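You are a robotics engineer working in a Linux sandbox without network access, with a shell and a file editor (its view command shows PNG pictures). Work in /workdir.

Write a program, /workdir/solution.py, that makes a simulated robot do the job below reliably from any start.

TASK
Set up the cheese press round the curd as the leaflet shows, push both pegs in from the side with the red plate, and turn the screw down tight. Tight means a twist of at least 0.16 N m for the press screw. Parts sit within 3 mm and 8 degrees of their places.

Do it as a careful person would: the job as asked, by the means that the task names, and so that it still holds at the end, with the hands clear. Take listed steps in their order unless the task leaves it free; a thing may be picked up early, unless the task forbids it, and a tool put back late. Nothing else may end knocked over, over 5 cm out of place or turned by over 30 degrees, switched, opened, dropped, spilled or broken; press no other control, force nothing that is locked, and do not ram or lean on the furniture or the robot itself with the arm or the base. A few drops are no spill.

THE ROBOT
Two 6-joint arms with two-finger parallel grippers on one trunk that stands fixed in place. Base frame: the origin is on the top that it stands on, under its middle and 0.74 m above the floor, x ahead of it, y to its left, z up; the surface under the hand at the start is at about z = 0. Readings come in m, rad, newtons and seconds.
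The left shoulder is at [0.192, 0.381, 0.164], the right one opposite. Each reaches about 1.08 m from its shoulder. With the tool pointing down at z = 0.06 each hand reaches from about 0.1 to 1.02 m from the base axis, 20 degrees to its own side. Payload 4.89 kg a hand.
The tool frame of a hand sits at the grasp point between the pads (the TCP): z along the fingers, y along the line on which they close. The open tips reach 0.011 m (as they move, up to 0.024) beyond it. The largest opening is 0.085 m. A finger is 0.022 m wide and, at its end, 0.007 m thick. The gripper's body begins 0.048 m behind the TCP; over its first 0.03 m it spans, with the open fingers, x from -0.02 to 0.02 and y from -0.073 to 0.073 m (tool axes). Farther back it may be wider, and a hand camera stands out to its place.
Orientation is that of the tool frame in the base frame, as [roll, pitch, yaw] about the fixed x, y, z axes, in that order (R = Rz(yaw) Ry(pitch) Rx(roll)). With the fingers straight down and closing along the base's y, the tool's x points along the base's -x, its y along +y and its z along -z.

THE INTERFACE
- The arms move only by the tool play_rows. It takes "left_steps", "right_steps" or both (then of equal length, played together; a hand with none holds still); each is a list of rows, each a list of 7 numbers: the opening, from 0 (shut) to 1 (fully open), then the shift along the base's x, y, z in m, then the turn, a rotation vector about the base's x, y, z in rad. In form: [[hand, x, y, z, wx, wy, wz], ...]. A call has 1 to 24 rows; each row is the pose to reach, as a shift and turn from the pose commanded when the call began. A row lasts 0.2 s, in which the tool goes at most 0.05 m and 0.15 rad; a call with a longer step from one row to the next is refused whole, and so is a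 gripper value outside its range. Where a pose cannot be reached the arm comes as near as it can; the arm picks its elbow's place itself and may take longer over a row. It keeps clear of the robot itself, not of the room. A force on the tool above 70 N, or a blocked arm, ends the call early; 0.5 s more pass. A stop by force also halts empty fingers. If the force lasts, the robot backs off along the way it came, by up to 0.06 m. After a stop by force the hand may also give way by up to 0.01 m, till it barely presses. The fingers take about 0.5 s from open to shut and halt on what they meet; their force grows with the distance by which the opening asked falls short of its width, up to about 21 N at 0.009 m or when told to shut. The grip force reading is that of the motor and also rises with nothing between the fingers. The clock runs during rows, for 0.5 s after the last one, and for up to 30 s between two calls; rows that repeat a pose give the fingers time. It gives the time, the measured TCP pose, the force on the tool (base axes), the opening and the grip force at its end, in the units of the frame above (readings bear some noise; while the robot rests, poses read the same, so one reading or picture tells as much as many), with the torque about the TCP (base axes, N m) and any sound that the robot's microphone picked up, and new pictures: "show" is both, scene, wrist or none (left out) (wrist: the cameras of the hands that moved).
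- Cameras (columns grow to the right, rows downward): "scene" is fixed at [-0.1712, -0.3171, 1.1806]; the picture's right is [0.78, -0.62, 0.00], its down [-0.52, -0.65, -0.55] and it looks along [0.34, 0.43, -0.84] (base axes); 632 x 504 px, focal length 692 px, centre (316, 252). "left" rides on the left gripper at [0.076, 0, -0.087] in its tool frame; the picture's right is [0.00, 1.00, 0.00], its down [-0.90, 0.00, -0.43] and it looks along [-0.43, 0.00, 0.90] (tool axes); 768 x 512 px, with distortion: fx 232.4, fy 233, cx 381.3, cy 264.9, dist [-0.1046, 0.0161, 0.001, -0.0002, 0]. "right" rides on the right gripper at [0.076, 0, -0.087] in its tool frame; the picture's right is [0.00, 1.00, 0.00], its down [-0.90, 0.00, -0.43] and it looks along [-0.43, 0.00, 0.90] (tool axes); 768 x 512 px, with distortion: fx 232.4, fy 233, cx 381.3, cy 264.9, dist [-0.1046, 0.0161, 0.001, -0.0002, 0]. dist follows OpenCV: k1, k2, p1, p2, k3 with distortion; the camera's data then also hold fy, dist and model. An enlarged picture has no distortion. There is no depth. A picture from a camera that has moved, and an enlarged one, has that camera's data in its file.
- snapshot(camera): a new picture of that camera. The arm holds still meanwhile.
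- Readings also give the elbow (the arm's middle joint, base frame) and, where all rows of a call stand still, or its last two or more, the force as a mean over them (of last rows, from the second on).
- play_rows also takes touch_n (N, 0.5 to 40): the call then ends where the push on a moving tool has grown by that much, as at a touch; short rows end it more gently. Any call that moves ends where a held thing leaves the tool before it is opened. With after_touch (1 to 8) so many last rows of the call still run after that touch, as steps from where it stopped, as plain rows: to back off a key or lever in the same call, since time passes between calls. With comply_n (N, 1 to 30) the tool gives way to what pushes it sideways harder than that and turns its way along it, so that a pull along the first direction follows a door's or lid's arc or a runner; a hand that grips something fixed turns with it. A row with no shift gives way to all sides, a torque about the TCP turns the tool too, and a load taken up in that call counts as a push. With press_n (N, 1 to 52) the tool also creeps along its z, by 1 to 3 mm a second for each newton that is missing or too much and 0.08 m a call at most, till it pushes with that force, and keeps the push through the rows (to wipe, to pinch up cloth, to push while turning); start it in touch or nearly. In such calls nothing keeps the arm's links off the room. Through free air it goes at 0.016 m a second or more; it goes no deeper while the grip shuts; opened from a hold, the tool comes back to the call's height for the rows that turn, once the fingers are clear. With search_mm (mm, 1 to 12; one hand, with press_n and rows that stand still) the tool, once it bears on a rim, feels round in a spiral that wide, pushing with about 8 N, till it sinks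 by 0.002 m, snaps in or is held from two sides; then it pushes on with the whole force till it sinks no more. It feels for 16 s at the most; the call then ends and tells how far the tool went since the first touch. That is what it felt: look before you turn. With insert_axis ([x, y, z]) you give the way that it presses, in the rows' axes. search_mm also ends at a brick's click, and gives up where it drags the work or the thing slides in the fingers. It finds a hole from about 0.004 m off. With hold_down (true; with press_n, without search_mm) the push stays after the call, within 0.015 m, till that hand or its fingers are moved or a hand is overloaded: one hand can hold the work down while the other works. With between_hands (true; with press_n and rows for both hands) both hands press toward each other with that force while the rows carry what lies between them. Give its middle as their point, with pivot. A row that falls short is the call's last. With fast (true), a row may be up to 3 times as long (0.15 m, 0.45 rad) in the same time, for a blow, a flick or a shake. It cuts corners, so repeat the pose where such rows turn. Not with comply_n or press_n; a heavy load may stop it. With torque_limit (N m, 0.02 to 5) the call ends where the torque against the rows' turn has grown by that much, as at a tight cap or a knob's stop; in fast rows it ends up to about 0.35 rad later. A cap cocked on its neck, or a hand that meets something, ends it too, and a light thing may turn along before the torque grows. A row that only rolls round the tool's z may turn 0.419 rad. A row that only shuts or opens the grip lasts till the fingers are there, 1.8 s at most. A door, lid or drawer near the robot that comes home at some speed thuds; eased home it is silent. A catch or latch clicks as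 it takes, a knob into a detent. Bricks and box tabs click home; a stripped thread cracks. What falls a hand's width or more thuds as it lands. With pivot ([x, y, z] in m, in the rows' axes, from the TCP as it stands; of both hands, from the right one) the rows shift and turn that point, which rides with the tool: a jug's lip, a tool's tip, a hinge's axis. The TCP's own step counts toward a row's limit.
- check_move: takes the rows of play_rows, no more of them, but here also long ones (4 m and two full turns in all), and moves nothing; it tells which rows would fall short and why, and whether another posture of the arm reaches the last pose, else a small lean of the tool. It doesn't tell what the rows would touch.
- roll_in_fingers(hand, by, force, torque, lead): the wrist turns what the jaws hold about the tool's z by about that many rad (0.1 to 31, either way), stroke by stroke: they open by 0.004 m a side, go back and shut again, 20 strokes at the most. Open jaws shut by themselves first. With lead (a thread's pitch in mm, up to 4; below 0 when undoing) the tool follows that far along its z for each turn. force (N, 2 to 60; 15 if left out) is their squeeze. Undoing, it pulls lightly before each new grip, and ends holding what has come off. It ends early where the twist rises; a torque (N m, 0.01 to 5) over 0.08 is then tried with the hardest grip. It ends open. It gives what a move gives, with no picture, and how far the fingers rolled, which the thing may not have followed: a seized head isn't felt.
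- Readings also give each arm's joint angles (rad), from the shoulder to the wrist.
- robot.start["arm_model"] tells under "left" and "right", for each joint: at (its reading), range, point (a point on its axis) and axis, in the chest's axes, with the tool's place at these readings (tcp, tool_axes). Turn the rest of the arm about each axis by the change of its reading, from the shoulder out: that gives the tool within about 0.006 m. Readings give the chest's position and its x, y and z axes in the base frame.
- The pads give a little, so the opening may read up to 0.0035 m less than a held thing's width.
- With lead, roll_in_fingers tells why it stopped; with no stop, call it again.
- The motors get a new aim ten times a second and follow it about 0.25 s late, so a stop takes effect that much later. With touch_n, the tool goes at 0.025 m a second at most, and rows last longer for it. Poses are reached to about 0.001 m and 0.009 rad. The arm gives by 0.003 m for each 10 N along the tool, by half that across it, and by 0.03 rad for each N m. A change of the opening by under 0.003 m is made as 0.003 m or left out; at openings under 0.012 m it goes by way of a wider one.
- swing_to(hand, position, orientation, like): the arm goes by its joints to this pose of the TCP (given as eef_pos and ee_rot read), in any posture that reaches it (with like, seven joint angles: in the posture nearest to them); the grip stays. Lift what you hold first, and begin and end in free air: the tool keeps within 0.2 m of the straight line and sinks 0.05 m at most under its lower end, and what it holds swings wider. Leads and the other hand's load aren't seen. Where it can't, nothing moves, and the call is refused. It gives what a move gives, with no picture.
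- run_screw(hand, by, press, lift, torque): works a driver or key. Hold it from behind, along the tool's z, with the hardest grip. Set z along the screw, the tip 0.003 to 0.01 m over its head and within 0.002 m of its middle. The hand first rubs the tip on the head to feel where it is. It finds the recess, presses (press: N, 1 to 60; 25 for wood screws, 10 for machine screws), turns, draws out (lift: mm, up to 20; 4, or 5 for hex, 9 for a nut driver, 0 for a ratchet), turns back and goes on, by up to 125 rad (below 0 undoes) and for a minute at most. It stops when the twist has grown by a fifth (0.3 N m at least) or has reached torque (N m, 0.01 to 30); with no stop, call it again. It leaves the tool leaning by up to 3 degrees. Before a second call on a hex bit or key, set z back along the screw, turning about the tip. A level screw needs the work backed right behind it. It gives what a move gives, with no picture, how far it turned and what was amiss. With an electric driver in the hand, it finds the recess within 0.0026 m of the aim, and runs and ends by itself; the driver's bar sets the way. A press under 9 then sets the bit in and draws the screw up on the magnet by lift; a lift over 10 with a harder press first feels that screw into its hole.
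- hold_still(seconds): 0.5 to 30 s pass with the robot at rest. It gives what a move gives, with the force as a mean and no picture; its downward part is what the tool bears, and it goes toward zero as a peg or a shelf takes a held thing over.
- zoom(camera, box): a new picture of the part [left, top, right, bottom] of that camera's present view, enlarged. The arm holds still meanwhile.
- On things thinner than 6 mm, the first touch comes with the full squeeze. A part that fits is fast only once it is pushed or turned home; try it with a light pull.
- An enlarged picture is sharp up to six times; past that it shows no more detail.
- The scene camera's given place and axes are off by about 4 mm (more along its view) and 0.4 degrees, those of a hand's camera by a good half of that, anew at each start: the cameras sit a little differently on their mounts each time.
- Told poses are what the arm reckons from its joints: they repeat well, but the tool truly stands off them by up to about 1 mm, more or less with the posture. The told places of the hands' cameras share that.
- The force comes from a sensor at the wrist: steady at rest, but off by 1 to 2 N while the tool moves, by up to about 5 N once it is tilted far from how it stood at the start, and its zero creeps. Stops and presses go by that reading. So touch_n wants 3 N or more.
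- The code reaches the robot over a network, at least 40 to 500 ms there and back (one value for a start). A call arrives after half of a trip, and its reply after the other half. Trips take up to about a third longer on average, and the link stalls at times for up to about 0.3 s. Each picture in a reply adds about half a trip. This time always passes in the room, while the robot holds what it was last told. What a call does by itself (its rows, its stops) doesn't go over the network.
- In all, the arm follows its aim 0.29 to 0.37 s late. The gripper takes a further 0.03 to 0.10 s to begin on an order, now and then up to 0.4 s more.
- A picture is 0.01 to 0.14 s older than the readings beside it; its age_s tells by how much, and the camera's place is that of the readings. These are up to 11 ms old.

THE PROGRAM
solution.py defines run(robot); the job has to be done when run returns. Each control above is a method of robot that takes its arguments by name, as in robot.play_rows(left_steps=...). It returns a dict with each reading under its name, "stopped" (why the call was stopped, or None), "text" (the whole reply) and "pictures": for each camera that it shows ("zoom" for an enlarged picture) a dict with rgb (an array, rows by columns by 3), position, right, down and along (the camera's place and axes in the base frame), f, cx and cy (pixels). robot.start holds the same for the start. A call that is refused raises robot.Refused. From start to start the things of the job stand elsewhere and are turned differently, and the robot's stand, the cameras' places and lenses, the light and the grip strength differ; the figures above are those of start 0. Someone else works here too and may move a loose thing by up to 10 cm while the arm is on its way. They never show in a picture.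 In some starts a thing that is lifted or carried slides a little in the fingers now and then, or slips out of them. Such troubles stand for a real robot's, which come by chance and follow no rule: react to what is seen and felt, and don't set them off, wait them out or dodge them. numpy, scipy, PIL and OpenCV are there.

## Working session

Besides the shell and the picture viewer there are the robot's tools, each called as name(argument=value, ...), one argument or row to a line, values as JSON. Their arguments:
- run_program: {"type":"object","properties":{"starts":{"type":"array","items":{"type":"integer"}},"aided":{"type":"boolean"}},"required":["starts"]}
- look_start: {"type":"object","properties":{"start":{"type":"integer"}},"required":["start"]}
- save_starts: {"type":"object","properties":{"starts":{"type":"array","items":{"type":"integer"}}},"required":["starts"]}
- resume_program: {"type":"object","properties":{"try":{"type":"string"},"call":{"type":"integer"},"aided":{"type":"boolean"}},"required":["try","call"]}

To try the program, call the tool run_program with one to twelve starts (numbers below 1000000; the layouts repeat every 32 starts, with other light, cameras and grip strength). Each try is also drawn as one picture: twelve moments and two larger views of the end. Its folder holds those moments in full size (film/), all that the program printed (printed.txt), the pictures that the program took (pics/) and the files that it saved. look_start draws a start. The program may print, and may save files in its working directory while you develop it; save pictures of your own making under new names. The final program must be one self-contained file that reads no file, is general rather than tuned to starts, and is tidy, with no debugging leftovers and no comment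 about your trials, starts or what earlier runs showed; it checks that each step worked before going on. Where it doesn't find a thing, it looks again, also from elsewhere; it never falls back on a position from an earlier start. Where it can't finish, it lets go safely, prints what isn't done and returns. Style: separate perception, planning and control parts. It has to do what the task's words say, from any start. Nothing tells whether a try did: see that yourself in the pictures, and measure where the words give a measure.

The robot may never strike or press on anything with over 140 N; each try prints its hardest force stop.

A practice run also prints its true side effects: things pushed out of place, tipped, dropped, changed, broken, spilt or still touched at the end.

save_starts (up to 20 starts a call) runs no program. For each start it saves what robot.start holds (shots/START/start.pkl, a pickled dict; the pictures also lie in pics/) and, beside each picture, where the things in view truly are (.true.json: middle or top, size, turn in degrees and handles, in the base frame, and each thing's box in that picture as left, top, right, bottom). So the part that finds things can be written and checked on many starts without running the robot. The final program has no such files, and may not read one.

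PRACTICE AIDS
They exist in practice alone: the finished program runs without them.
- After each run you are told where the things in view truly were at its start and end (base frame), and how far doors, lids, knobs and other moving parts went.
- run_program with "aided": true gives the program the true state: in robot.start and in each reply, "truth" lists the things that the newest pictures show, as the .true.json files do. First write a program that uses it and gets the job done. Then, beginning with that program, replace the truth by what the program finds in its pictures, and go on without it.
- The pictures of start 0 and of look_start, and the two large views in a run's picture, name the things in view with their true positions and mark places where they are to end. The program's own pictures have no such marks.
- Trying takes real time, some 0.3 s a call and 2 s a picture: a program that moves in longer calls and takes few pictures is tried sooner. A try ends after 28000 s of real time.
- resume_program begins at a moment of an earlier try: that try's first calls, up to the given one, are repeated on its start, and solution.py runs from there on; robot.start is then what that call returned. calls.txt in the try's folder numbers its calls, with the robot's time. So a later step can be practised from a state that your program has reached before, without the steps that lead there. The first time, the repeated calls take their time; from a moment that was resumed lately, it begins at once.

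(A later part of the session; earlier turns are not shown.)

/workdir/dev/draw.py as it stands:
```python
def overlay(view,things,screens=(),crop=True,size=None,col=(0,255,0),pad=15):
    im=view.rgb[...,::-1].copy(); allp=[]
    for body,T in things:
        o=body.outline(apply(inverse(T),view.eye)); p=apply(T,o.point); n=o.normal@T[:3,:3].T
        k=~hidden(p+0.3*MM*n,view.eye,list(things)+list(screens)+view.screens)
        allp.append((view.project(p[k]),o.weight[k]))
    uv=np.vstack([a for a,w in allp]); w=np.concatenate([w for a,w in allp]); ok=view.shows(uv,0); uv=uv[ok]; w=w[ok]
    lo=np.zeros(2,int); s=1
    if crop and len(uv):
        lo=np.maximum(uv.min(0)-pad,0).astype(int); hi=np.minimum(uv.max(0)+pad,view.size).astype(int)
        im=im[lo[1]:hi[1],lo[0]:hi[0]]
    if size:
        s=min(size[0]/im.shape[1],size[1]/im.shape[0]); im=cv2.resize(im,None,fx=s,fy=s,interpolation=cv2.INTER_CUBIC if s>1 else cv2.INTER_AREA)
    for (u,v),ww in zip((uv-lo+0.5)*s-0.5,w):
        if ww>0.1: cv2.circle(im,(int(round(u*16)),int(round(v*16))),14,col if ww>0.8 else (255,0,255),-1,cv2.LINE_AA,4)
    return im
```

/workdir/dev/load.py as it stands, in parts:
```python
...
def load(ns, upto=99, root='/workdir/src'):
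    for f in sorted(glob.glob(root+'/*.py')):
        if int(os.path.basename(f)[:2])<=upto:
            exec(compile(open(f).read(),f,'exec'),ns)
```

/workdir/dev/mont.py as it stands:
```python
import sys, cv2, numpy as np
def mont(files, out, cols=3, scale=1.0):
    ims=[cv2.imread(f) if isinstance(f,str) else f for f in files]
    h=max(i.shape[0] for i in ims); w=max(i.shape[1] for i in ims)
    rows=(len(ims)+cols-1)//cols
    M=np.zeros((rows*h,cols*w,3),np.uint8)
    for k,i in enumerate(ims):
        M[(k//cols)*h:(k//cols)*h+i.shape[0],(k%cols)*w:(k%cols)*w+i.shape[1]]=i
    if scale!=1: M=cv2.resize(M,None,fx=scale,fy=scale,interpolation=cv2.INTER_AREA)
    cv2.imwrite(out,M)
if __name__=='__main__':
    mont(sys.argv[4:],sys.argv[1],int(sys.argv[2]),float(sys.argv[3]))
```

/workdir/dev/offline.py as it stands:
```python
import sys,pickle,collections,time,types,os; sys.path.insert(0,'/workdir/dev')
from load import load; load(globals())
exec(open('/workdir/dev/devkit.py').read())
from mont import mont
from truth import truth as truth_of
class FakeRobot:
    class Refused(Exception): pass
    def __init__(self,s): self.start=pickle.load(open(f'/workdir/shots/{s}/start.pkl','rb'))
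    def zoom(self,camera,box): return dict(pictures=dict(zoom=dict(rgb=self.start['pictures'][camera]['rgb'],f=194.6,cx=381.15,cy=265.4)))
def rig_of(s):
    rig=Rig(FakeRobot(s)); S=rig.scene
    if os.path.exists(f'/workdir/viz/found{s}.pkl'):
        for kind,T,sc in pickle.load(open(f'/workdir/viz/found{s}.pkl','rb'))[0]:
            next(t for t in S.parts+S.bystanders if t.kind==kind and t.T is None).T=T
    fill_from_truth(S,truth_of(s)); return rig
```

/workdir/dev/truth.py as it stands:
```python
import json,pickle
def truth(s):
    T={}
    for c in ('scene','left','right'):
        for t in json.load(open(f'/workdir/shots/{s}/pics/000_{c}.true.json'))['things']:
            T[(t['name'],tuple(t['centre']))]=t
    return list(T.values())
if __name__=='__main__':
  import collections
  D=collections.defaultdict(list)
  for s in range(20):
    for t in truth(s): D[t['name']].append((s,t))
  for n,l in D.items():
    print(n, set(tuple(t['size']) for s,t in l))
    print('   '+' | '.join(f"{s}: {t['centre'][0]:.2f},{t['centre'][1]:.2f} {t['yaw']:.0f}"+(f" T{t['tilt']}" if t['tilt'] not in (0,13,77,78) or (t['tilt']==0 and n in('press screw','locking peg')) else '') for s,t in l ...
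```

```bash
cd /workdir && cat src/80_skills.py src/90_main.py
```

```text
# ======================================================================================
# Control: handling the parts
# ======================================================================================

CURD_GAP = 0.0515
TIGHT = 0.3


def close_to(A, B, length, angle):
    return distance(A, B) < length and np.linalg.norm(rotvec_between(A, B)) < angle


def carrying_speed(arm):
    return 0.4 if arm.load.thing.kind == "curd" else 0.7


def observe(arm, thing):
    """Looks at a loose thing from where the hand is, and for it if it isn't where it was."""
    scene, views = arm.rig.scene, [arm.look(thing.corners, 0.012)]
    if scene.refit(thing, views, least=SURE) < SURE and not scene.relocate(thing, views + [arm.look()]):
        where, thing.T = thing.middle, None
        raise Trouble(f"the {thing.kind} is not where it was seen", where)


def approach(arm, thing, grasp, tool):
    """Brings the open fingers round a thing, looking at it on the way."""
    arm.grip(grasp.gap)
    for _ in range(3):
        hold = inverse(grasp_frame(thing)) @ tool
        arm.move_to(tool @ shift(0, 0, -STANDOFF))
        observe(arm, thing)
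        if close_to(grasp_frame(thing) @ hold, tool, 4 * MM, 0.07):
            arm.go(grasp_frame(thing) @ hold @ shift(0, 0, -0.035), 0.4)
            observe(arm, thing)
            if close_to(grasp_frame(thing) @ hold, tool, 5 * MM, 0.09):
                tool = grasp_frame(thing) @ hold
                arm.go(tool @ shift(0, 0, -0.028), 0.3)
                if arm.go(tool, 0.08, touch_n=5) and distance(arm.tool, tool) > 2.5 * MM:
                    raise Trouble(f"the fingers met something beside the {thing.kind}", thing.middle)
                return
            arm.withdraw()
        cost, tool = best_pick(arm, thing, grasp)
        if not np.isfinite(cost):
            break
    raise Trouble(f"the {thing.kind} has to be taken another way")


def take(arm, thing, grasp, tool):
    """Picks a thing up and measures how it sits in the hand."""
    approach(arm, thing, grasp, tool)
    held, where = inverse(arm.tool) @ thing.T, thing.middle
    arm.grip(CURD_GAP if thing.kind == "curd" else 0.0)
    if thing.kind != "curd" and not -4 * MM < arm.gap - grasp.width < 3 * MM:
        arm.grip(grasp.gap)
        raise Trouble(f"the fingers did not shut on the {thing.kind} as they should", where)
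    if thing.kind == "post" and abs(arm.gap - grasp.width) > 1.1 * MM:
        held = held @ tipped(90, Z)
    arm.load, thing.T, thing.held = Load(thing, held), None, True
    start = arm.aim
    if arm.go(shift(0.014 * Z) @ start, 0.1, touch_n=12):
        arm.go(start, 0.1, touch_n=12)
        let_go(arm)
        raise Trouble(f"the {thing.kind} is caught on something", where)
    arm.go(shift(LIFT * Z) @ start, 0.4)
    measure_load(arm, [look_at_load(arm)])


def look_at_load(arm):
    return arm.look(apply(arm.tool @ arm.load.T, skin_of(arm.load.thing.kind)[0][::7]))


def measure_load(arm, views):
    """Updates how the load sits in the hand, from views taken where the hand is now."""
    thing, held = arm.load
    sighting = fit_held(thing.kind, arm.tool @ held, arm.tool, views, arm.rig.scene.scenery())
    if sighting.score < 0.4:
        raise arm.lost() if thing.kind == "curd" else Trouble(f"the {thing.kind} has shifted in the hand")
    arm.load = Load(thing, inverse(arm.tool) @ sighting.T)


def sight_place(arm, place):
    """Measures the load and the press afresh; gives the place as it then turns out."""
    scene, thing = arm.rig.scene, arm.load.thing
    skin = skin_of(thing.kind)[0][::7]
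    points = apply(arm.tool @ arm.load.T, skin)
    leading = points[points @ place.way > (points @ place.way).max() - 0.03]
    views = [arm.look(np.vstack([leading, leading + (place.T[:3, 3] - (arm.tool @ arm.load.T)[:3, 3]) / 2]), 0.012),
             arm.look(np.vstack([points, scene.base.corners]))]
    measure_load(arm, views)
    if place.side is None:
        return place
    load = [(thing.body, arm.tool @ arm.load.T)]
    if scene.refit(scene.base, views, 0.003, load=load, least=SURE) < SURE:
        if not scene.relocate_press(views + [arm.look()], load):
            raise Trouble("the base is not where it was seen", scene.base.middle)
    for support in supports_of(scene, thing.kind, place.side):
        scene.refit(support, views, 0.0015, 0.5, load)
    return place_of(scene, thing.kind, place.side)


def tool_for(arm, place, spin, back):
    """The tool's pose that holds the load `back` short of its place."""
    return shift(-back * place.way) @ place.T @ spin @ inverse(arm.load.T)


def hover(arm, place):
    """Carries the load to just before its place; gives that place as last seen, and the load's turn in it."""
    for _ in range(4):
        cost, spin = best_place(arm, arm.load, arm.gap, place)
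        if not np.isfinite(cost):
            break
        arm.move_to(tool_for(arm, place, spin, place.entry + HOVER), carrying_speed(arm))
        place = sight_place(arm, place)
        if close_to(tool_for(arm, place, spin, place.entry + HOVER), arm.aim, 8 * MM, 0.08):
            return place, spin
    raise Trouble(f"the {arm.load.thing.kind} can't be brought to its place as it is held")


def push_in(arm, place, spin, aside):
    """Moves the load into its place, harder if it sticks; gives how far short of home it ends."""
    kind = arm.load.thing.kind
    arm.go(shift(aside) @ tool_for(arm, place, spin, place.entry - 2 * MM), 0.2)
    if kind == "curd":
        arm.go(tool_for(arm, place, spin, 0.7 * MM), 0.08)
    beyond = MM if kind == "peg" else 7 * MM
    for force in FITS[kind].pushes if place.side is not None else FITS[kind].pushes[:1]:
        arm.go(shift(aside) @ tool_for(arm, place, spin, -beyond), 0.05, touch_n=force)
        if misfit(kind, arm.tool @ arm.load.T, place)[0] < 1.5 * MM:
            break
    return misfit(kind, arm.tool @ arm.load.T, place)[0]


def let_go(arm, spin=np.eye(4)):
    """Opens the fingers and draws the hand back."""
    thing, held = arm.load
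    thing.T, thing.held, arm.load = arm.tool @ held @ inverse(spin), False, None
    arm.grip(released_gap(thing.kind, BODIES["curd"].high[0] * 2 if thing.kind == "curd" else arm.gap))
    arm.go(arm.aim @ shift(0, 0, -0.025), 0.15)
    arm.go(arm.aim @ shift(0, 0, 0.025 - STANDOFF), 0.4)


def deliver(arm, place):
    """Takes the load to its place, lets go, and checks by eye how it sits."""
    scene, thing = arm.rig.scene, arm.load.thing
    place, spin = hover(arm, place)
    for attempt in range(5):
        arm.go(tool_for(arm, place, spin, place.entry), 0.3)
        place = sight_place(arm, place)
        if not close_to(tool_for(arm, place, spin, place.entry), arm.aim, 4 * MM, 0.05):
            arm.go(shift(-HOVER * place.way) @ arm.aim, 0.3)
            place, spin = hover(arm, place)
            continue
        aside = place.T[:3, :3] @ apply(turn(Z, 2.1 * attempt), 0.7 * MM * X) * (attempt > 1)
        if push_in(arm, place, spin, aside) < (FITS[thing.kind].slack * MM if place.side is not None else 0.01):
            break
        arm.go(shift(((tool_for(arm, place, spin, place.entry + 3 * MM) - arm.aim)[:3, 3] @ place.way) * place.way) @ arm.aim, 0.1)
    else:
        arm.go(shift(-HOVER * place.way) @ arm.aim, 0.3)
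        raise Trouble(f"the {thing.kind} would not go into its place")
    let_go(arm, np.eye(4) if thing.kind == "screw" else spin)
    seen = scene.refit(thing, [arm.look(thing.corners)], 0.003, 1.5) > DOUBTFUL
    if not seen or (place.side is not None and not seat(scene, thing)):
        raise Trouble(f"the {thing.kind} does not seem to sit right", thing.middle)


def set_aside(arm):
    """Puts the load down on a free spot of the table."""
    thing = arm.load.thing
    for place in table_places(arm.rig.scene, thing, arm.tool[:3, 3]):
        if np.isfinite(best_place(arm, arm.load, arm.gap, place)[0]):
            place, spin = place, best_place(arm, arm.load, arm.gap, place)[1]
            if arm.travel(tool_for(arm, place, spin, place.entry + 0.04), carrying_speed(arm)):
                break
    arm.go(shift(-lowest_point(thing.kind, arm.tool @ arm.load.T) * Z - (-MM if thing.kind == "curd" else 0.02) * Z) @ arm.aim,
           0.08, touch_n=4)
    let_go(arm)
    return thing.middle


def peg_gap(scene, peg):
    return misfit("peg", peg.T, place_of(scene, "peg", peg.side))[0]


def push_home(rig, peg):
    """Pushes a peg's head up to the beam with the shut fingers."""
    scene = rig.scene
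    way = place_of(scene, "peg", peg.side).way
    chosen = best_hand(rig, lambda arm: best_push(arm, peg, way))
    if not chosen:
        raise Trouble("no hand can get behind the peg")
    arm, tool, parking = chosen
    arm.other.park(parking)
    arm.grip(0.0)
    behind = shift(-(peg_gap(scene, peg) + 6 * MM) * way) @ tool
    arm.move_to(behind @ shift(0, 0, -0.05))
    arm.go(behind, 0.2)
    arm.go(shift(1.5 * MM * way) @ tool, 0.03, touch_n=4)
    arm.go(behind, 0.2)
    arm.go(behind @ shift(0, 0, -STANDOFF), 0.4)
    peg.T = shift(peg_gap(scene, peg) * way) @ peg.T
    check_peg(arm, peg)


def check_peg(arm, peg):
    scene = arm.rig.scene
    views = [arm.look(peg.corners, 0.025)]
    for thing in supports_of(scene, "peg", peg.side):
        scene.refit(thing, views, 0.002, 0.3)
    if scene.refit(peg, views, 0.003, 0.5) < DOUBTFUL:
        raise Trouble("a peg is not where it was put", peg.middle)


def screw_gap(scene):
    """How far the screw's tip stands over the pressure block."""
    block = scene.fitted("block")
    return scene.fitted("screw").T[2, 3] - apply(block.T, block.body.high[2] * Z)[2]


def tighten(rig):
    """Turns the screw down till it resists with the twist TIGHT."""
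    scene, screw, gap = rig.scene, rig.scene.fitted("screw"), 0.066
    chosen = best_hand(rig, lambda arm: best_knob_grip(arm, screw, gap))
    if not chosen:
        raise Trouble("no hand can get at the screw")
    arm, tool, parking = chosen
    arm.other.park(parking)
    arm.grip(gap)
    arm.move_to(shift(STANDOFF * Z) @ tool)
    check_screw(arm, screw)
    tool = pose(tool[:3, :3], [*place_of(scene, "screw").T[:2, 3], screw.T[2, 3] + SCREW_KNOB + 0.009])
    arm.go(shift(0.03 * Z) @ tool, 0.3)
    if arm.go(tool, 0.08, touch_n=5):
        raise Trouble("the fingers met the screw's knob", screw.middle)
    for _ in range(6):
        stopped = arm.roll(25, TIGHT, SCREW_PITCH)
        if stopped:
            break
    screw.T = shift((arm.tool[2, 3] - tool[2, 3]) * Z) @ screw.T
    arm.grip(gap)
    arm.go(shift(STANDOFF * Z) @ arm.aim, 0.3)
    check_screw(arm, screw)
    if not stopped or "torque asked for" not in stopped:
        raise Trouble(f"the screw did not come tight ({stopped})")
    if screw_gap(scene) > 3 * MM:
        raise Trouble("the screw is stuck above the block", screw.middle)


def check_screw(arm, screw):
    scene, beam = arm.rig.scene, arm.rig.scene.fitted("beam")
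    views = [arm.look(screw.corners), arm.look(beam.corners)]
    scenery = scene.scenery([screw])
    best = best_of(settle("screw", screw.T @ tipped(degrees, Z), views, scenery, 0.002, 3) for degrees in (0, 15, 30, 45))
    if best.score < DOUBTFUL or scene.refit(beam, views, 0.002, 0.5) < DOUBTFUL:
        raise Trouble("the screw is not where it was put", screw.middle)
    screw.T = best.T
# ======================================================================================
# The job
# ======================================================================================


class Job:
    """Works through the leaflet, always doing what the state of the press calls for next."""

    PATIENCE = 8

    def __init__(self, rig):
        self.rig, self.scene = rig, rig.scene
        self.transfer, self.failed, self.doubtful = None, [], []
        self.troubles, self.pushes = Counter(), Counter()
        self.tight = False

    def remaining(self):
        """What is still to be done, in words."""
        todo = [f"the {part.kind} is not fitted" for part in self.scene.parts[1:] if not part.fitted]
        todo += ["a peg is not pushed home" for _ in self.loose_pegs(3 * MM)]
        return todo + ["the screw is not tight"] * (not self.tight)

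    def loose_pegs(self, gap):
        return [peg for peg in self.scene.of_kind("peg")
                if peg.fitted and all(supports_of(self.scene, "peg", peg.side)) and peg_gap(self.scene, peg) > gap]

    def carry_out(self):
        explore(self.rig)
        while self.remaining() or self.doubtful:
            try:
                self.recover()
                self.step()
            except Trouble as trouble:
                self.note(trouble)

    def note(self, trouble):
        print(f"trouble: {trouble}")
        kind = next_kind(self.scene)
        self.troubles[kind] += 1
        if self.troubles[kind] > self.PATIENCE * max(KIT.count(kind), 1):
            raise Unfinished(str(trouble))
        self.failed += [self.transfer] * (self.transfer is not None)
        self.doubtful += [trouble.where] * (trouble.where is not None)

    def recover(self):
        """After a trouble: frees the hands, then looks again where there is doubt."""
        transfer, self.transfer = self.transfer, None
        for arm in self.rig.arms:
            if transfer or self.doubtful:
                arm.withdraw()
            if arm.load and transfer and not self.doubtful and sum(t is transfer for t in self.failed) < 2 and transfer.place.side is not None:
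                self.transfer = transfer
                measure_load(arm, [look_at_load(arm)])
                deliver(arm, place_of(self.scene, transfer.thing.kind, transfer.place.side))
                self.transfer = None
            elif arm.load:
                self.doubtful.append(set_aside(arm))
        while self.doubtful:
            look_again(self.rig, self.doubtful.pop())

    def step(self):
        scene, kind = self.scene, next_kind(self.scene)
        pegs = [peg for peg in self.loose_pegs(3 * MM if self.tight else MM) if self.pushes[peg] < 3]
        if any(seat(scene, part) for part in scene.loose() if part.kind == kind):
            return
        if pegs:
            self.pushes[pegs[0]] += 1
            push_home(self.rig, pegs[0])
        elif kind:
            self.fetch(kind)
        elif not self.tight:
            tighten(self.rig)
            self.tight = True
            self.doubtful.append(scene.fitted("beam").middle)
        elif self.remaining():
            raise Unfinished("a peg would not go in further")

    def fetch(self, kind):
        """Makes one transfer towards fitting a part of this kind."""
        if not any(part.kind == kind for part in self.scene.loose()):
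            search_table(self.rig, [])
        parts = [part for part in self.scene.loose() if part.kind == kind]
        if not parts:
            raise Unfinished(f"the {kind} was not found")
        self.transfer = transfer = plan_step(self.rig, kind, self.failed)
        if not transfer:
            raise Trouble(f"no way was found to take the {kind}", parts[0].middle)
        transfer.arm.other.park(transfer.parking)
        take(transfer.arm, transfer.thing, transfer.grasp, transfer.tool)
        deliver(transfer.arm, transfer.place)
        if kind == "peg" and transfer.thing.fitted:
            check_peg(transfer.arm, transfer.thing)
        self.transfer = None

    def leave(self):
        """Puts down whatever is still held and takes both hands clear."""
        for arm in self.rig.arms:
            with suppress(Trouble):
                arm.withdraw()
                if arm.load:
                    set_aside(arm)
        for arm in self.rig.arms:
            with suppress(Trouble):
                arm.park()


def run(robot):
    job = Job(Rig(robot))
    try:
        job.carry_out()
    except (Trouble, Unfinished) as reason:
        print(f"giving up: {reason}")
    job.leave()
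    print("not done: " + "; ".join(job.remaining()) if job.remaining() else "the press is set up, pegged and tight")
```

```bash
cd /workdir && cat dev/spy.py dev/replay.py dev/mock.py dev/build.py dev/ed.py
```

```text
# ---- development logging (never part of the final program)
import pickle, sys, time, traceback
exec(open('/workdir/dev/devkit.py').read())
SPY = dict(n=0, truth=[], rig=None, looks=[], quiet=0)
RESUME = globals().get('RESUME')
def log(*a, **k):
    rig = SPY['rig']
    with open('log.txt', 'a') as f: print(f"[{SPY['n']} {rig.state['clock'] if rig else 0:.0f}s c{time.process_time():.0f}]", *a, file=f, **k)
class Counted:
    def __init__(self, robot): self.__dict__.update(robot=robot, Refused=robot.Refused, start=robot.start)
    def __getattr__(self, name):
        f = getattr(self.robot, name)
        def g(**kw):
            SPY['n'] += 1; r = f(**kw)
            if r.get('truth'): SPY['truth'] = r['truth']
            if r.get('stopped') and 'as much as' not in r['stopped']: log('  STOP', name, r['stopped'][:150])
            for k in r:
                if 'sound' in k or 'heard' in k: log('  SOUND', r[k])
            return r
        return g
def snap(rig):
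    S = rig.scene; things = S.parts + S.bystanders
    return dict(state={k: v for k, v in rig.state.items() if k not in ('pictures', 'truth')}, edge=S.left_edge,
                things=[(t.T, t.held, t.fitted, t.side) for t in things],
                arms=[dict(corr=a.camera.correction, aim=a.aim, opening=a.opening, table=np.median(np.vstack(a.camera.samples), 0),
                           load=a.load and (things.index(a.load.thing), a.load.T)) for a in rig.arms])
def restore(rig, ck):
    S = rig.scene; things = S.parts + S.bystanders; S.left_edge = ck['edge']
    for t, v in zip(things, ck['things']): t.T, t.held, t.fitted, t.side = v
    for a, c in zip(rig.arms, ck['arms']):
        a.camera.correction = c['corr']; a.aim = c['aim']; a.opening = c['opening']; a.camera.samples = [np.tile(c['table'], (50000, 1))]
        a.load = c['load'] and Load(things[c['load'][0]], c['load'][1])
    if ck.get('heights') is not None: S.set_clutter(ck['heights'])
def err(kind, T):
    c = [np.array(t['centre']) - apply(T, BODIES[kind].middle) for t in SPY['truth'] if ALL.get(t['name']) == kind]
    return 'e' + str(np.round(-min(c, key=np.linalg.norm) * 1000, 1)) if c else ''
def hook(owner, name, before=None, after=None):
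    f = owner[name] if isinstance(owner, dict) else getattr(owner, name)
    def g(*a, **k):
        x = before(*a, **k) if before else None
        r = f(*a, **k)
        if after: after(r, x, *a, **k)
        return r
    owner.__setitem__(name, g) if isinstance(owner, dict) else setattr(owner, name, g)
G = globals(); mm = lambda v: np.round(np.asarray(v) * 1000, 1)
def _look(v, x, arm, *a, **k):
    SPY['looks'].append(dict(n=SPY['n'], arm=arm.name, lens=v.lens, truth=SPY['truth'], **snap(arm.rig)))
    with open('looks.pkl', 'ab') as f: pickle.dump(SPY['looks'][-1], f)
hook(Arm, 'look', after=_look)
def _refit(r, T0, S, t, views, *a, **k):
    if not SPY['quiet'] or r < 0.7: log(f'    refit {t.kind} {r:.2f} v{len(views)} d{mm(t.middle - apply(T0, t.body.middle))} r{mm(np.linalg.norm(rotvec_between(T0, t.T))):.0f}', err(t.kind, t.T))
hook(Scene, 'refit', lambda S, t, *a, **k: t.T, _refit)
def _held(r, x, kind, T, tool, *a):
    m = BODIES[kind].middle; log(f'    held {kind} {r.score:.2f} d{mm((apply(r.T, m) - apply(T, m)) @ tool[:3, :3])} r{np.round(rotvec_between(T, r.T) @ tool[:3, :3] * 1000)}', err(kind, r.T))
hook(G, 'fit_held', after=_held)
def _found(r, x, *a, **k):
    if r or not SPY['quiet']: log('    found', *[f'{s.kind} {s.score:.2f} {np.round(apply(s.T, BODIES[s.kind].middle)[:2], 2)}' for s in r], sep=' | ')
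hook(G, 'find_things', after=_found)
def quiet(d): SPY['quiet'] += d
for name in ('explore', 'look_again'): hook(G, name, lambda *a: quiet(1), lambda *a: quiet(-1))
for name in ('look_again', 'search_table', 'set_aside', 'push_home', 'tighten'):
    hook(G, name, lambda *a, name=name: log('--', name, np.round(a[1], 3) if name == 'look_again' else ''))
for name in ('relocate', 'relocate_press'): hook(Scene, name, after=lambda r, x, *a, name=name, **k: log('   ', name, r))
hook(Scene, 'calibrate', after=lambda r, x, S, cam, name, views: log('  calibrate', name, r, len(views), mm(cam.correction[:3, 3]), mm(rotvec_between(np.eye(4), cam.correction))))
hook(G, 'plan_step', after=lambda P, x, rig, kind, failed: log('==', kind, P and f'{P.thing.kind} {P.arm.name} cost {P.cost:.2f} g{P.grasp.cost:.2f} w{P.grasp.width*1000:.0f}/{P.grasp.gap*1000:.0f} tilt {np.degrees(np.arccos(-P.tool[2,2].clip(-1,1))):.0f} side {P.place.side} at {np.round(P.thing.middle,3)} park {P.parking[0]:.1f}'))
def _go(r, x, arm, T, *a, **k):
    if 'touch_n' in k and (r or k['touch_n'] < 10): log(f"    go touch {k['touch_n']} -> {r} off{mm(arm.tool[:3, 3] - T[:3, 3])} F{arm.reading('force')} gap {arm.gap*1000:.1f}")
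hook(Arm, 'go', after=_go)
hook(Arm, 'grip', after=lambda r, x, arm, o: o in (0, CURD_GAP) and log(f"    grip gap {arm.gap*1000:.1f} f{arm.reading('grasp_force')}"))
hook(Arm, 'roll', after=lambda r, x, arm, *a: log('    roll', r, arm.rig.state.get('fingers rolled'), mm(arm.tool[:3, 3])))
hook(G, 'push_in', after=lambda r, x, arm, place, *a: log('  pushed', arm.load.thing.kind, mm(misfit(arm.load.thing.kind, arm.tool @ arm.load.T, place))))
def _seat(S, part): return [mm(misfit(part.kind, part.T, p)) for p in open_places(S, part.kind)]
hook(G, 'seat', _seat, lambda r, x, S, part: min(abs(m[0]) + m[1] for m in x) < 30 and log('  seat', part.kind, r, min(x, key=lambda m: m[1])))
hook(G, 'check_peg', after=lambda r, x, arm, peg: log('  peg gap', mm(peg_gap(arm.rig.scene, peg))))
hook(G, 'check_screw', after=lambda r, x, arm, s: log('  screw gap', mm(screw_gap(arm.rig.scene)), err('screw', s.T)))
hook(Job, 'note', lambda job, t: (SPY.update(quiet=0), log('TROUBLE', t)))
def _ck(job):
    if not any(a.load for a in job.rig.arms):
        pickle.dump(dict(snap(job.rig), heights=job.scene.heights, doubtful=job.doubtful, tight=job.tight), open(f"ck{SPY['n']:04d}.pkl", 'wb'))
hook(Job, 'recover', _ck)
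_run, _explore, _Job = run, explore, Job
def run(robot):
    r = Counted(robot)
    if RESUME:
        ck = pickle.load(open(f'/workdir/runs/{RESUME[0]}/ck{RESUME[1]:04d}.pkl', 'rb')); SPY['n'] = RESUME[1]
        r.start = {**ck['state'], **robot.start, 'pictures': {n: dict(rgb=np.zeros((512, 768, 3))) for n in ('left', 'right')}}
    def job_of(rig):
        SPY['rig'] = rig; job = _Job(rig)
        if RESUME: restore(rig, ck); job.doubtful, job.tight = ck['doubtful'], ck['tight']; G['explore'] = lambda rig: None
        return job
    G['Job'] = job_of
    _run(r); log('END')
# load a spied run: R=Run('024_start7'); R.at(n) -> (rig, view) for the look made at call n
exec(open('/workdir/dev/offline.py').read())
import glob, json
class Run:
    def __init__(self,name):
        self.dir='/workdir/runs/'+name; self.looks=[]
        with open(self.dir+'/looks.pkl','rb') as f:
            while True:
                try: self.looks.append(pickle.load(f))
                except EOFError: break
        pics=sorted(glob.glob(self.dir+'/pics/*_zoom.png'),key=lambda p:int(os.path.basename(p).split('_')[0]))[2:]
        for l,p in zip(self.looks,pics): l['pic']=p
        self.by={l['n']:l for l in self.looks}
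        self.rig=Rig(FakeRobot(0)); self.cks=sorted(glob.glob(self.dir+'/ck*.pkl'))
    def restore(self,ck):
        rig=self.rig; S=rig.scene; things=S.parts+S.bystanders; S.left_edge=ck['edge']; rig.state.update(ck['state'])
        for t,v in zip(things,ck['things']): t.T,t.held,t.fitted,t.side=v
        for a,c in zip(rig.arms,ck['arms']):
            a.camera.correction=c['corr']; a.aim=c['aim']; a.opening=c['opening']; a.camera.samples=[np.tile(c['table'],(5,1))]
            a.load=c['load'] and Load(things[c['load'][0]],c['load'][1])
        if ck.get('heights') is not None: S.set_clutter(ck['heights'])
        return rig
    def ck(self,n): return self.restore(pickle.load(open(f'{self.dir}/ck{n:04d}.pkl','rb')))
    def view(self,n):
        l=self.by[n]; self.restore(l); self.arm=arm=next(a for a in self.rig.arms if a.name==l['arm']); K=l['lens']
        self.truth=l['truth']
        v=arm.view(dict(rgb=cv2.imread(l['pic'])[...,::-1],f=K[0,0],cx=K[0,2]+0.5,cy=K[1,2]+0.5)); v.tints; return v
    def views(self,*ns): return [self.view(n) for n in ns]
    def between(self,a,b): return [n for n in self.by if a<=n<=b]
    def err(self,kind,T):
        c=[np.array(t['centre'])-apply(T,BODIES[kind].middle) for t in self.truth if ALL.get(t['name'])==kind]
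        return np.round(-min(c,key=np.linalg.norm)*1000,1) if c else None
mm=lambda v: np.round(np.asarray(v)*1000,1)
# control-flow smoke test: kinematic fake robot, perception replaced by the truth
import sys,os,pickle; sys.path.insert(0,'/workdir/dev')
from load import load; load(globals())
from truth import truth as truth_of
s=int(sys.argv[1]); os.makedirs(f'/tmp/mock{s}',exist_ok=True); os.chdir(f'/tmp/mock{s}'); os.system('rm -f *')
def judge(kind,guess,views,scenery,spans): return Sighting(kind,guess.T,0.9)
def _stock(S,views):
    for t in S.known(): t.T=None
    if os.path.exists(f'/workdir/viz/found{s}.pkl'):
        for kind,T,sc in pickle.load(open(f'/workdir/viz/found{s}.pkl','rb'))[0]:
            next(t for t in S.parts+S.bystanders if t.kind==kind and t.T is None).T=T
    fill_from_truth(S,truth_of(s))
def _find(S,things,*a,**k):
    ps=[t for t in truth_of(s) if t['name']=='press post' and t['tilt']<5]
    for th,t in zip([t for t in things if t.kind=='post' and t.T is None and not t.held],ps): th.T=truth_pose(t)
Scene.take_stock=_stock; Scene.find=_find; Scene.calibrate=lambda *a:True; Scene.map_rest=lambda *a:None
colour_match=lambda *a:0.9
nearest_views=lambda views,*a:views[:4]
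def push_in(arm,place,spin,aside): arm.go(tool_for(arm,place,spin,3*MM if arm.load.thing.kind=='peg' else 0),0.1); return 0
_take=take
def take(arm,thing,grasp,tool): R.width=grasp.width; _take(arm,thing,grasp,tool)
class Fake:
    class Refused(Exception): pass
    def __init__(self):
        self.start=pickle.load(open(f'/workdir/shots/{s}/start.pkl','rb')); self.state={k:v for k,v in self.start.items() if k not in('pictures','truth')}
        self.k={n:Kinematics(self.start['arm_model'][n],self.start['chest position']) for n in('left','right')}; self.width=0
    def zoom(self,camera,box): return dict(pictures=dict(zoom=dict(rgb=self.start['pictures'][camera]['rgb'],f=194.6,cx=381.15,cy=265.4)))
    def put(self,n,T):
        q=self.k[n].solve(T); assert not np.isnan(q).any(),'unreachable'
        a=np.zeros(7); a[Kinematics.JOINTS]=q; st=self.state
        st[n+'_joint angles']=a; st[n+'_eef_pos']=T[:3,3]; st[n+'_ee_rot']=Rotation.from_matrix(T[:3,:3]).as_euler('xyz')
    def tool(self,n): return pose(Rotation.from_euler('xyz',self.state[n+'_ee_rot']).as_matrix(),self.state[n+'_eef_pos'])
    def play_rows(self,**k):
        n='left' if 'left_steps' in k else 'right'; rows=np.array(k[n+'_steps']); T0=self.tool(n); last=T0; assert len(rows)<=24
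        for r in rows:
            T=turn(r[4:])@T0; T[:3,3]=T0[:3,3]+r[1:4]
            assert distance(T,last)<=0.05 and np.linalg.norm(rotvec_between(T,last))<=0.15,'step too long'
            self.put(n,T); last=T
        self.state[n+'_finger_gap']=rows[-1,0]*FULL_GAP or self.width; self.state['clock']+=0.2*len(rows)+0.7
        return dict(self.state,stopped=None)
    def roll_in_fingers(self,hand,**k):
        self.put(hand,shift(0,0,-0.0095)@self.tool(hand)); return dict(self.state,stopped='the twist at the wrist rose to the torque asked for')
exec(open('/workdir/dev/spy.py').read())
R=Fake(); run(R)
import glob,sys
parts=[open(f).read().strip('\n') for f in sorted(glob.glob('/workdir/src/*.py'))]
src='\n\n\n'.join(parts)+'\n'
for extra in sys.argv[1:]:
    src+='\n\n'+open(extra).read()
open('/workdir/solution.py','w').write(src)
print(src.count('\n'),'lines')
def sub(f,a,b,n=1):
    f='/workdir/'+f; s=open(f).read(); assert s.count(a)==n,(f,a,s.count(a)); open(f,'w').write(s.replace(a,b))
```

```bash
cd /workdir && cat dev/offline.py dev/devkit.py dev/load.py; python -c "
import pickle
s=pickle.load(open('shots/3/start.pkl','rb'))
for n,p in s['pictures'].items(): print(n,{k:(v if k!='rgb' else v.shape) for k,v in p.items()})
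print([k for k in s])
"; ls runs | tail -20; cat runs/024_start7/log.txt | tail -60
```

```text
import sys,pickle,collections,time,types,os; sys.path.insert(0,'/workdir/dev')
from load import load; load(globals())
exec(open('/workdir/dev/devkit.py').read())
from mont import mont
from truth import truth as truth_of
class FakeRobot:
    class Refused(Exception): pass
    def __init__(self,s): self.start=pickle.load(open(f'/workdir/shots/{s}/start.pkl','rb'))
    def zoom(self,camera,box): return dict(pictures=dict(zoom=dict(rgb=self.start['pictures'][camera]['rgb'],f=194.6,cx=381.15,cy=265.4)))
def rig_of(s):
    rig=Rig(FakeRobot(s)); S=rig.scene
    if os.path.exists(f'/workdir/viz/found{s}.pkl'):
        for kind,T,sc in pickle.load(open(f'/workdir/viz/found{s}.pkl','rb'))[0]:
            next(t for t in S.parts+S.bystanders if t.kind==kind and t.T is None).T=T
    fill_from_truth(S,truth_of(s)); return rig
# ---- development helpers (not part of the final program)
import pickle, sys, time
sys.path.insert(0,'/workdir/dev')
exec(open('/workdir/dev/draw.py').read())
NAMES={'cheese press base':'base','whey dish':'dish','drainer':'drainer','round curd':'curd','mould hoop':'hoop','follower':'follower','pressure block':'block','press post':'post','cross beam':'beam','locking peg':'peg','press screw':'screw'}
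ALL={**NAMES,'leaflet':'leaflet','post holder':'holder','peg rest':'rest','curd saucer':'saucer'}
def truth_pose(t):
    kind=ALL[t['name']]; b=BODIES[kind]; yaw=np.radians(t['yaw']); tilt=np.radians(t['tilt'])
    if kind=='peg': R=turn(Z,yaw)@turn(X,np.radians(84.6))
    elif kind=='screw' and tilt>1: R=turn(Z,yaw)@turn(X,tilt)
    else: R=turn(Z,yaw)
    T=shift(t['centre'])@R@shift(-b.middle)
    return shift(-lowest_point(kind,T)*Z)@T
def fill_from_truth(scene,truth):
    shape=np.round((scene.HIGH-scene.LOW)/scene.CELL).astype(int)[:2]
    H=np.zeros(shape); gx,gy=np.meshgrid(*[scene.LOW[i]+np.arange(shape[i])*scene.CELL for i in (0,1)],indexing='ij')
    for t in truth:
        if t['name'] in ALL:
            k=ALL[t['name']]; th=[x for x in scene.parts+scene.bystanders if x.kind==k]
            if not any(x.T is not None and np.linalg.norm(x.middle-t['centre'])<0.03 for x in th):
                for x in th:
                    if x.T is None: x.T=truth_pose(t); break
        else:
            p=apply(inverse(shift(t['centre'])@turn(Z,np.radians(t['yaw']))),np.stack([gx,gy,0*gx],-1)); s=t['size']
            m=(np.abs(p[...,0])<s[0]/2)&(np.abs(p[...,1])<s[1]/2)
            H=np.where(m,np.maximum(H,t['foot_top_z'][1]),H)
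    scene.set_clutter(H); scene.left_edge=max(0.475,scene.base.T[1,3]+0.5)
def fmt(T): return f"{np.round(T[:3,3]*1000,1)} z{np.round(T[:3,2],3)} yaw {np.degrees(np.arctan2(T[1,0],T[0,0])):.1f}"
import glob,sys,os
def load(ns, upto=99, root='/workdir/src'):
    for f in sorted(glob.glob(root+'/*.py')):
        if int(os.path.basename(f)[:2])<=upto:
            exec(compile(open(f).read(),f,'exec'),ns)
scene {'position': array([-0.3603, -0.4416,  1.0826]), 'right': array([ 0.8125, -0.5829,  0.    ]), 'down': array([-0.4208, -0.5866, -0.692 ]), 'along': array([ 0.4034,  0.5623, -0.7219]), 'f': 692.4, 'cx': 316.0, 'cy': 252.0, 'age_s': 0.032, 'rgb': (504, 632, 3)}
right {'position': array([0.3976, 0.026 , 0.3555]), 'right': array([0.001 , 1.    , 0.0011]), 'down': array([ 0.9023, -0.0013,  0.4311]), 'along': array([ 4.311e-01,  5.000e-04, -9.023e-01]), 'f': 232.4, 'cx': 381.3, 'cy': 264.9, 'fy': 233.0, 'dist': array([-0.1046,  0.0161,  0.001 , -0.0002,  0.    ]), 'model': 'radial', 'age_s': 0.045, 'rgb': (512, 768, 3)}
left {'position': array([0.2428, 0.7903, 0.4459]), 'right': array([1.e-03, 1.e+00, 9.e-04]), 'down': array([ 0.9027, -0.0013,  0.4301]), 'along': array([ 4.301e-01,  3.000e-04, -9.027e-01]), 'f': 232.4, 'cx': 381.3, 'cy': 264.9, 'fy': 233.0, 'dist': array([-0.1046,  0.0161,  0.001 , -0.0002,  0.    ]), 'model': 'radial', 'age_s': 0.027, 'rgb': (512, 768, 3)}
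['stopped', 'text', 'clock', 'left_eef_pos', 'left_ee_rot', 'left_force', 'left_moment', 'left_finger_gap', 'left_grasp_force', 'left_joint angles', 'left_elbow', 'right_eef_pos', 'right_ee_rot', 'right_force', 'right_moment', 'right_finger_gap', 'right_grasp_force', 'right_joint angles', 'right_elbow', 'chest position', 'chest axes', 'pictures', 'arm_model']
021_start9
022_start1
022_start12
022_start15
022_start16
022_start17
022_start18
022_start19
022_start2
022_start4
022_start6
022_start7
022_start9
023_start14
023_start7
024_start14
024_start3
024_start7
025_start3
026_start3
[412 741s c91]     held peg 0.92 d[-0.5  0.   0.5] r[-0. -6.  2.] e[0.1 0.1 0.5]
[412 741s c91]     refit base 0.88 v2 d[0.1 0.2 0.1] r1 e[-0.5 -0.3 -0.4]
[412 741s c91]     refit post 0.89 v2 d[ 0.4  0.  -0.2] r3 e[ 0.2 -0.1  0.2]
[412 741s c91]     refit beam 0.89 v2 d[0.1 0.1 0.2] r1 e[-1.7  0.5  0.5]
[414 749s c91]     go touch 5 -> False off[ 0.1 -0.1 -0.1] F[0.1 0.  0.1] gap 15.6
[414 749s c91]   pushed peg [-1.   0.1  3.1]
[418 754s c91]     refit peg 0.91 v1 d[-1.4 -0.1  0.5] r16 e[-1.1 -0.4  1.1]
[418 754s c91]   seat peg True [ 0.3  0.4 16.8]
[419 754s c91]     refit post 0.80 v1 d[-0. -0. -0.] r8 e[ 0.2 -0.1  0.2]
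[419 754s c91]     refit beam 0.87 v1 d[ 0.7 -0.1  0. ] r0 e[-1.   0.4  0.5]
[419 754s c91]     refit peg 0.91 v1 d[-0.  0.  0.] r2 e[-1.1 -0.4  1.1]
[419 754s c91]   peg gap 1.1
[419 754s c91] -- push_home 
[420 757s c92]     grip gap 0.0 f24.8
[423 764s c92]     go touch 4 -> False off[-0.2  0.3 -0.1] F[-0.4  0.3 -0.2] gap 0.0
[426 768s c92]     refit post 0.78 v1 d[ 0.4 -0.1  0. ] r10 e[ 0.6 -0.2  0.2]
[426 768s c92]     refit beam 0.85 v1 d[ 0.7 -0.1  0.1] r3 e[-0.4  0.3  0.6]
[426 768s c92]     refit peg 0.81 v1 d[ 0.4 -0.1  0. ] r0 e[-0.6 -0.4  1.1]
[426 768s c92]   peg gap 0.0
[426 768s c92] -- push_home 
[427 770s c92]     grip gap 0.0 f24.6
[430 777s c92]     go touch 4 -> False off[-0.4  0.2  0.1] F[-0.6 -0.1 -0.3] gap 0.0
[433 780s c92]     refit post 0.74 v1 d[ 0.9 -0.   0. ] r14 e[-0.2 -0.4  0. ]
[433 780s c92]     refit beam 0.86 v1 d[ 0.1 -0.3  0. ] r2 e[-0.2  0.   0.6]
[433 780s c92]     refit peg 0.84 v1 d[ 0.4 -0.2  0. ] r3 e[-0.6 -0.1  0.8]
[433 780s c92]   peg gap -0.1
[433 780s c92] == screw screw right cost 0.68 g0.00 w52/70 tilt 30 side 0 at [ 0.036 -0.177  0.015] park -1.0
[437 795s c93]     refit screw 0.65 v1 d[0. 0. 0.] r0 e[ 0.5  0.1 -0.9]
[438 795s c94] |     found | screw 0.76 [ 0.04 -0.18]
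[438 795s c94]     relocate True
[440 798s c94]     refit screw 0.69 v1 d[0. 0. 0.] r0 e[ 0.4 -0.1  0.3]
[441 798s c95] |     found | screw 0.78 [ 0.04 -0.18]
[441 798s c95]     relocate True
[443 804s c95]     go touch 5 -> False off[-0.4  0.2  0. ] F[0.6 0.  0.8] gap 69.0
[444 806s c95]     grip gap 51.9 f33.8
[447 810s c95]     held screw 0.82 d[ 0.5 -0.5  1. ] r[ 1. 23. -5.] e[1.  0.1 0.3]
[451 817s c96]     held screw 0.87 d[-0.3 -0.   1.6] r[ 0. 12.  1.] e[ 0.7  0.  -1.3]
[451 817s c96]     refit base 0.74 v2 d[0. 0. 0.] r0 e[-0.5 -0.3 -0.4]
[452 817s c98]     relocate_press True
[452 817s c98]     refit beam 0.92 v2 d[ 0.   0.5 -0.7] r5 e[-0.3 -0.5  0.6]
[455 823s c98]     held screw 0.85 d[-0.1 -0.   0.3] r[0. 2. 0.] e[ 0.7  1.1 -1.6]
[455 823s c98]     refit base 0.80 v2 d[-0.   0.4 -0.4] r2 e[-0.7 -0.8 -0.1]
[455 823s c99]     refit beam 0.91 v2 d[ 0.2  0.1 -0.4] r3 e[-0.2  0.  -0.2]
[458 832s c99]     go touch 4 -> True off[0.2 0.9 6.2] F[ 2.1 -1.1  1.9] gap 51.9
[458 832s c99]   pushed screw [-0.7  1.1  4.3]
[462 838s c99]     refit screw 0.62 v1 d[-1.  -1.9  1.7] r17 e[-1.  -0.9  0.1]
[462 838s c99]   seat screw True [ 0.9  1.1 10.2]
[462 838s c99] -- tighten 
[466 843s c99]     refit beam 0.90 v2 d[-0.4  0.  -0.1] r2 e[-0.6  0.1 -0.3]
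[466 843s c99]   screw gap 8.6 e[ 0.   0.5 -2.1]
[468 849s c99]     go touch 5 -> False off[ 0.1 -0.1 -0. ] F[-0.1  0.6  0.3] gap 65.9
[469 914s c99]     roll None 18.5 [367.1  17.5 223.5]
[470 974s c99]     roll None 15.708 [367.2  17.2 221.8]
[471 974s c99]   STOP roll_in_fingers the twist at the wrist rose to the torque asked for
[471 1010s c99]     roll the twist at the wrist rose to the torque asked for 3.613 [367.6  16.7 223.3]
[475 1014s c100]     refit beam 0.93 v2 d[0.1 0.8 0.4] r2 e[-0.5 -0.1  0.1]
[475 1014s c100]   screw gap -1.1 e[ 0.1 -0.  -1.8]
[475 1014s c100] -- look_again [0.368 0.017 0.169]
[488 1053s c102]     refit peg 0.46 v4 d[0. 0. 0.] r0 e[8.2 0.6 2.3]
[489 1060s c103] END
```

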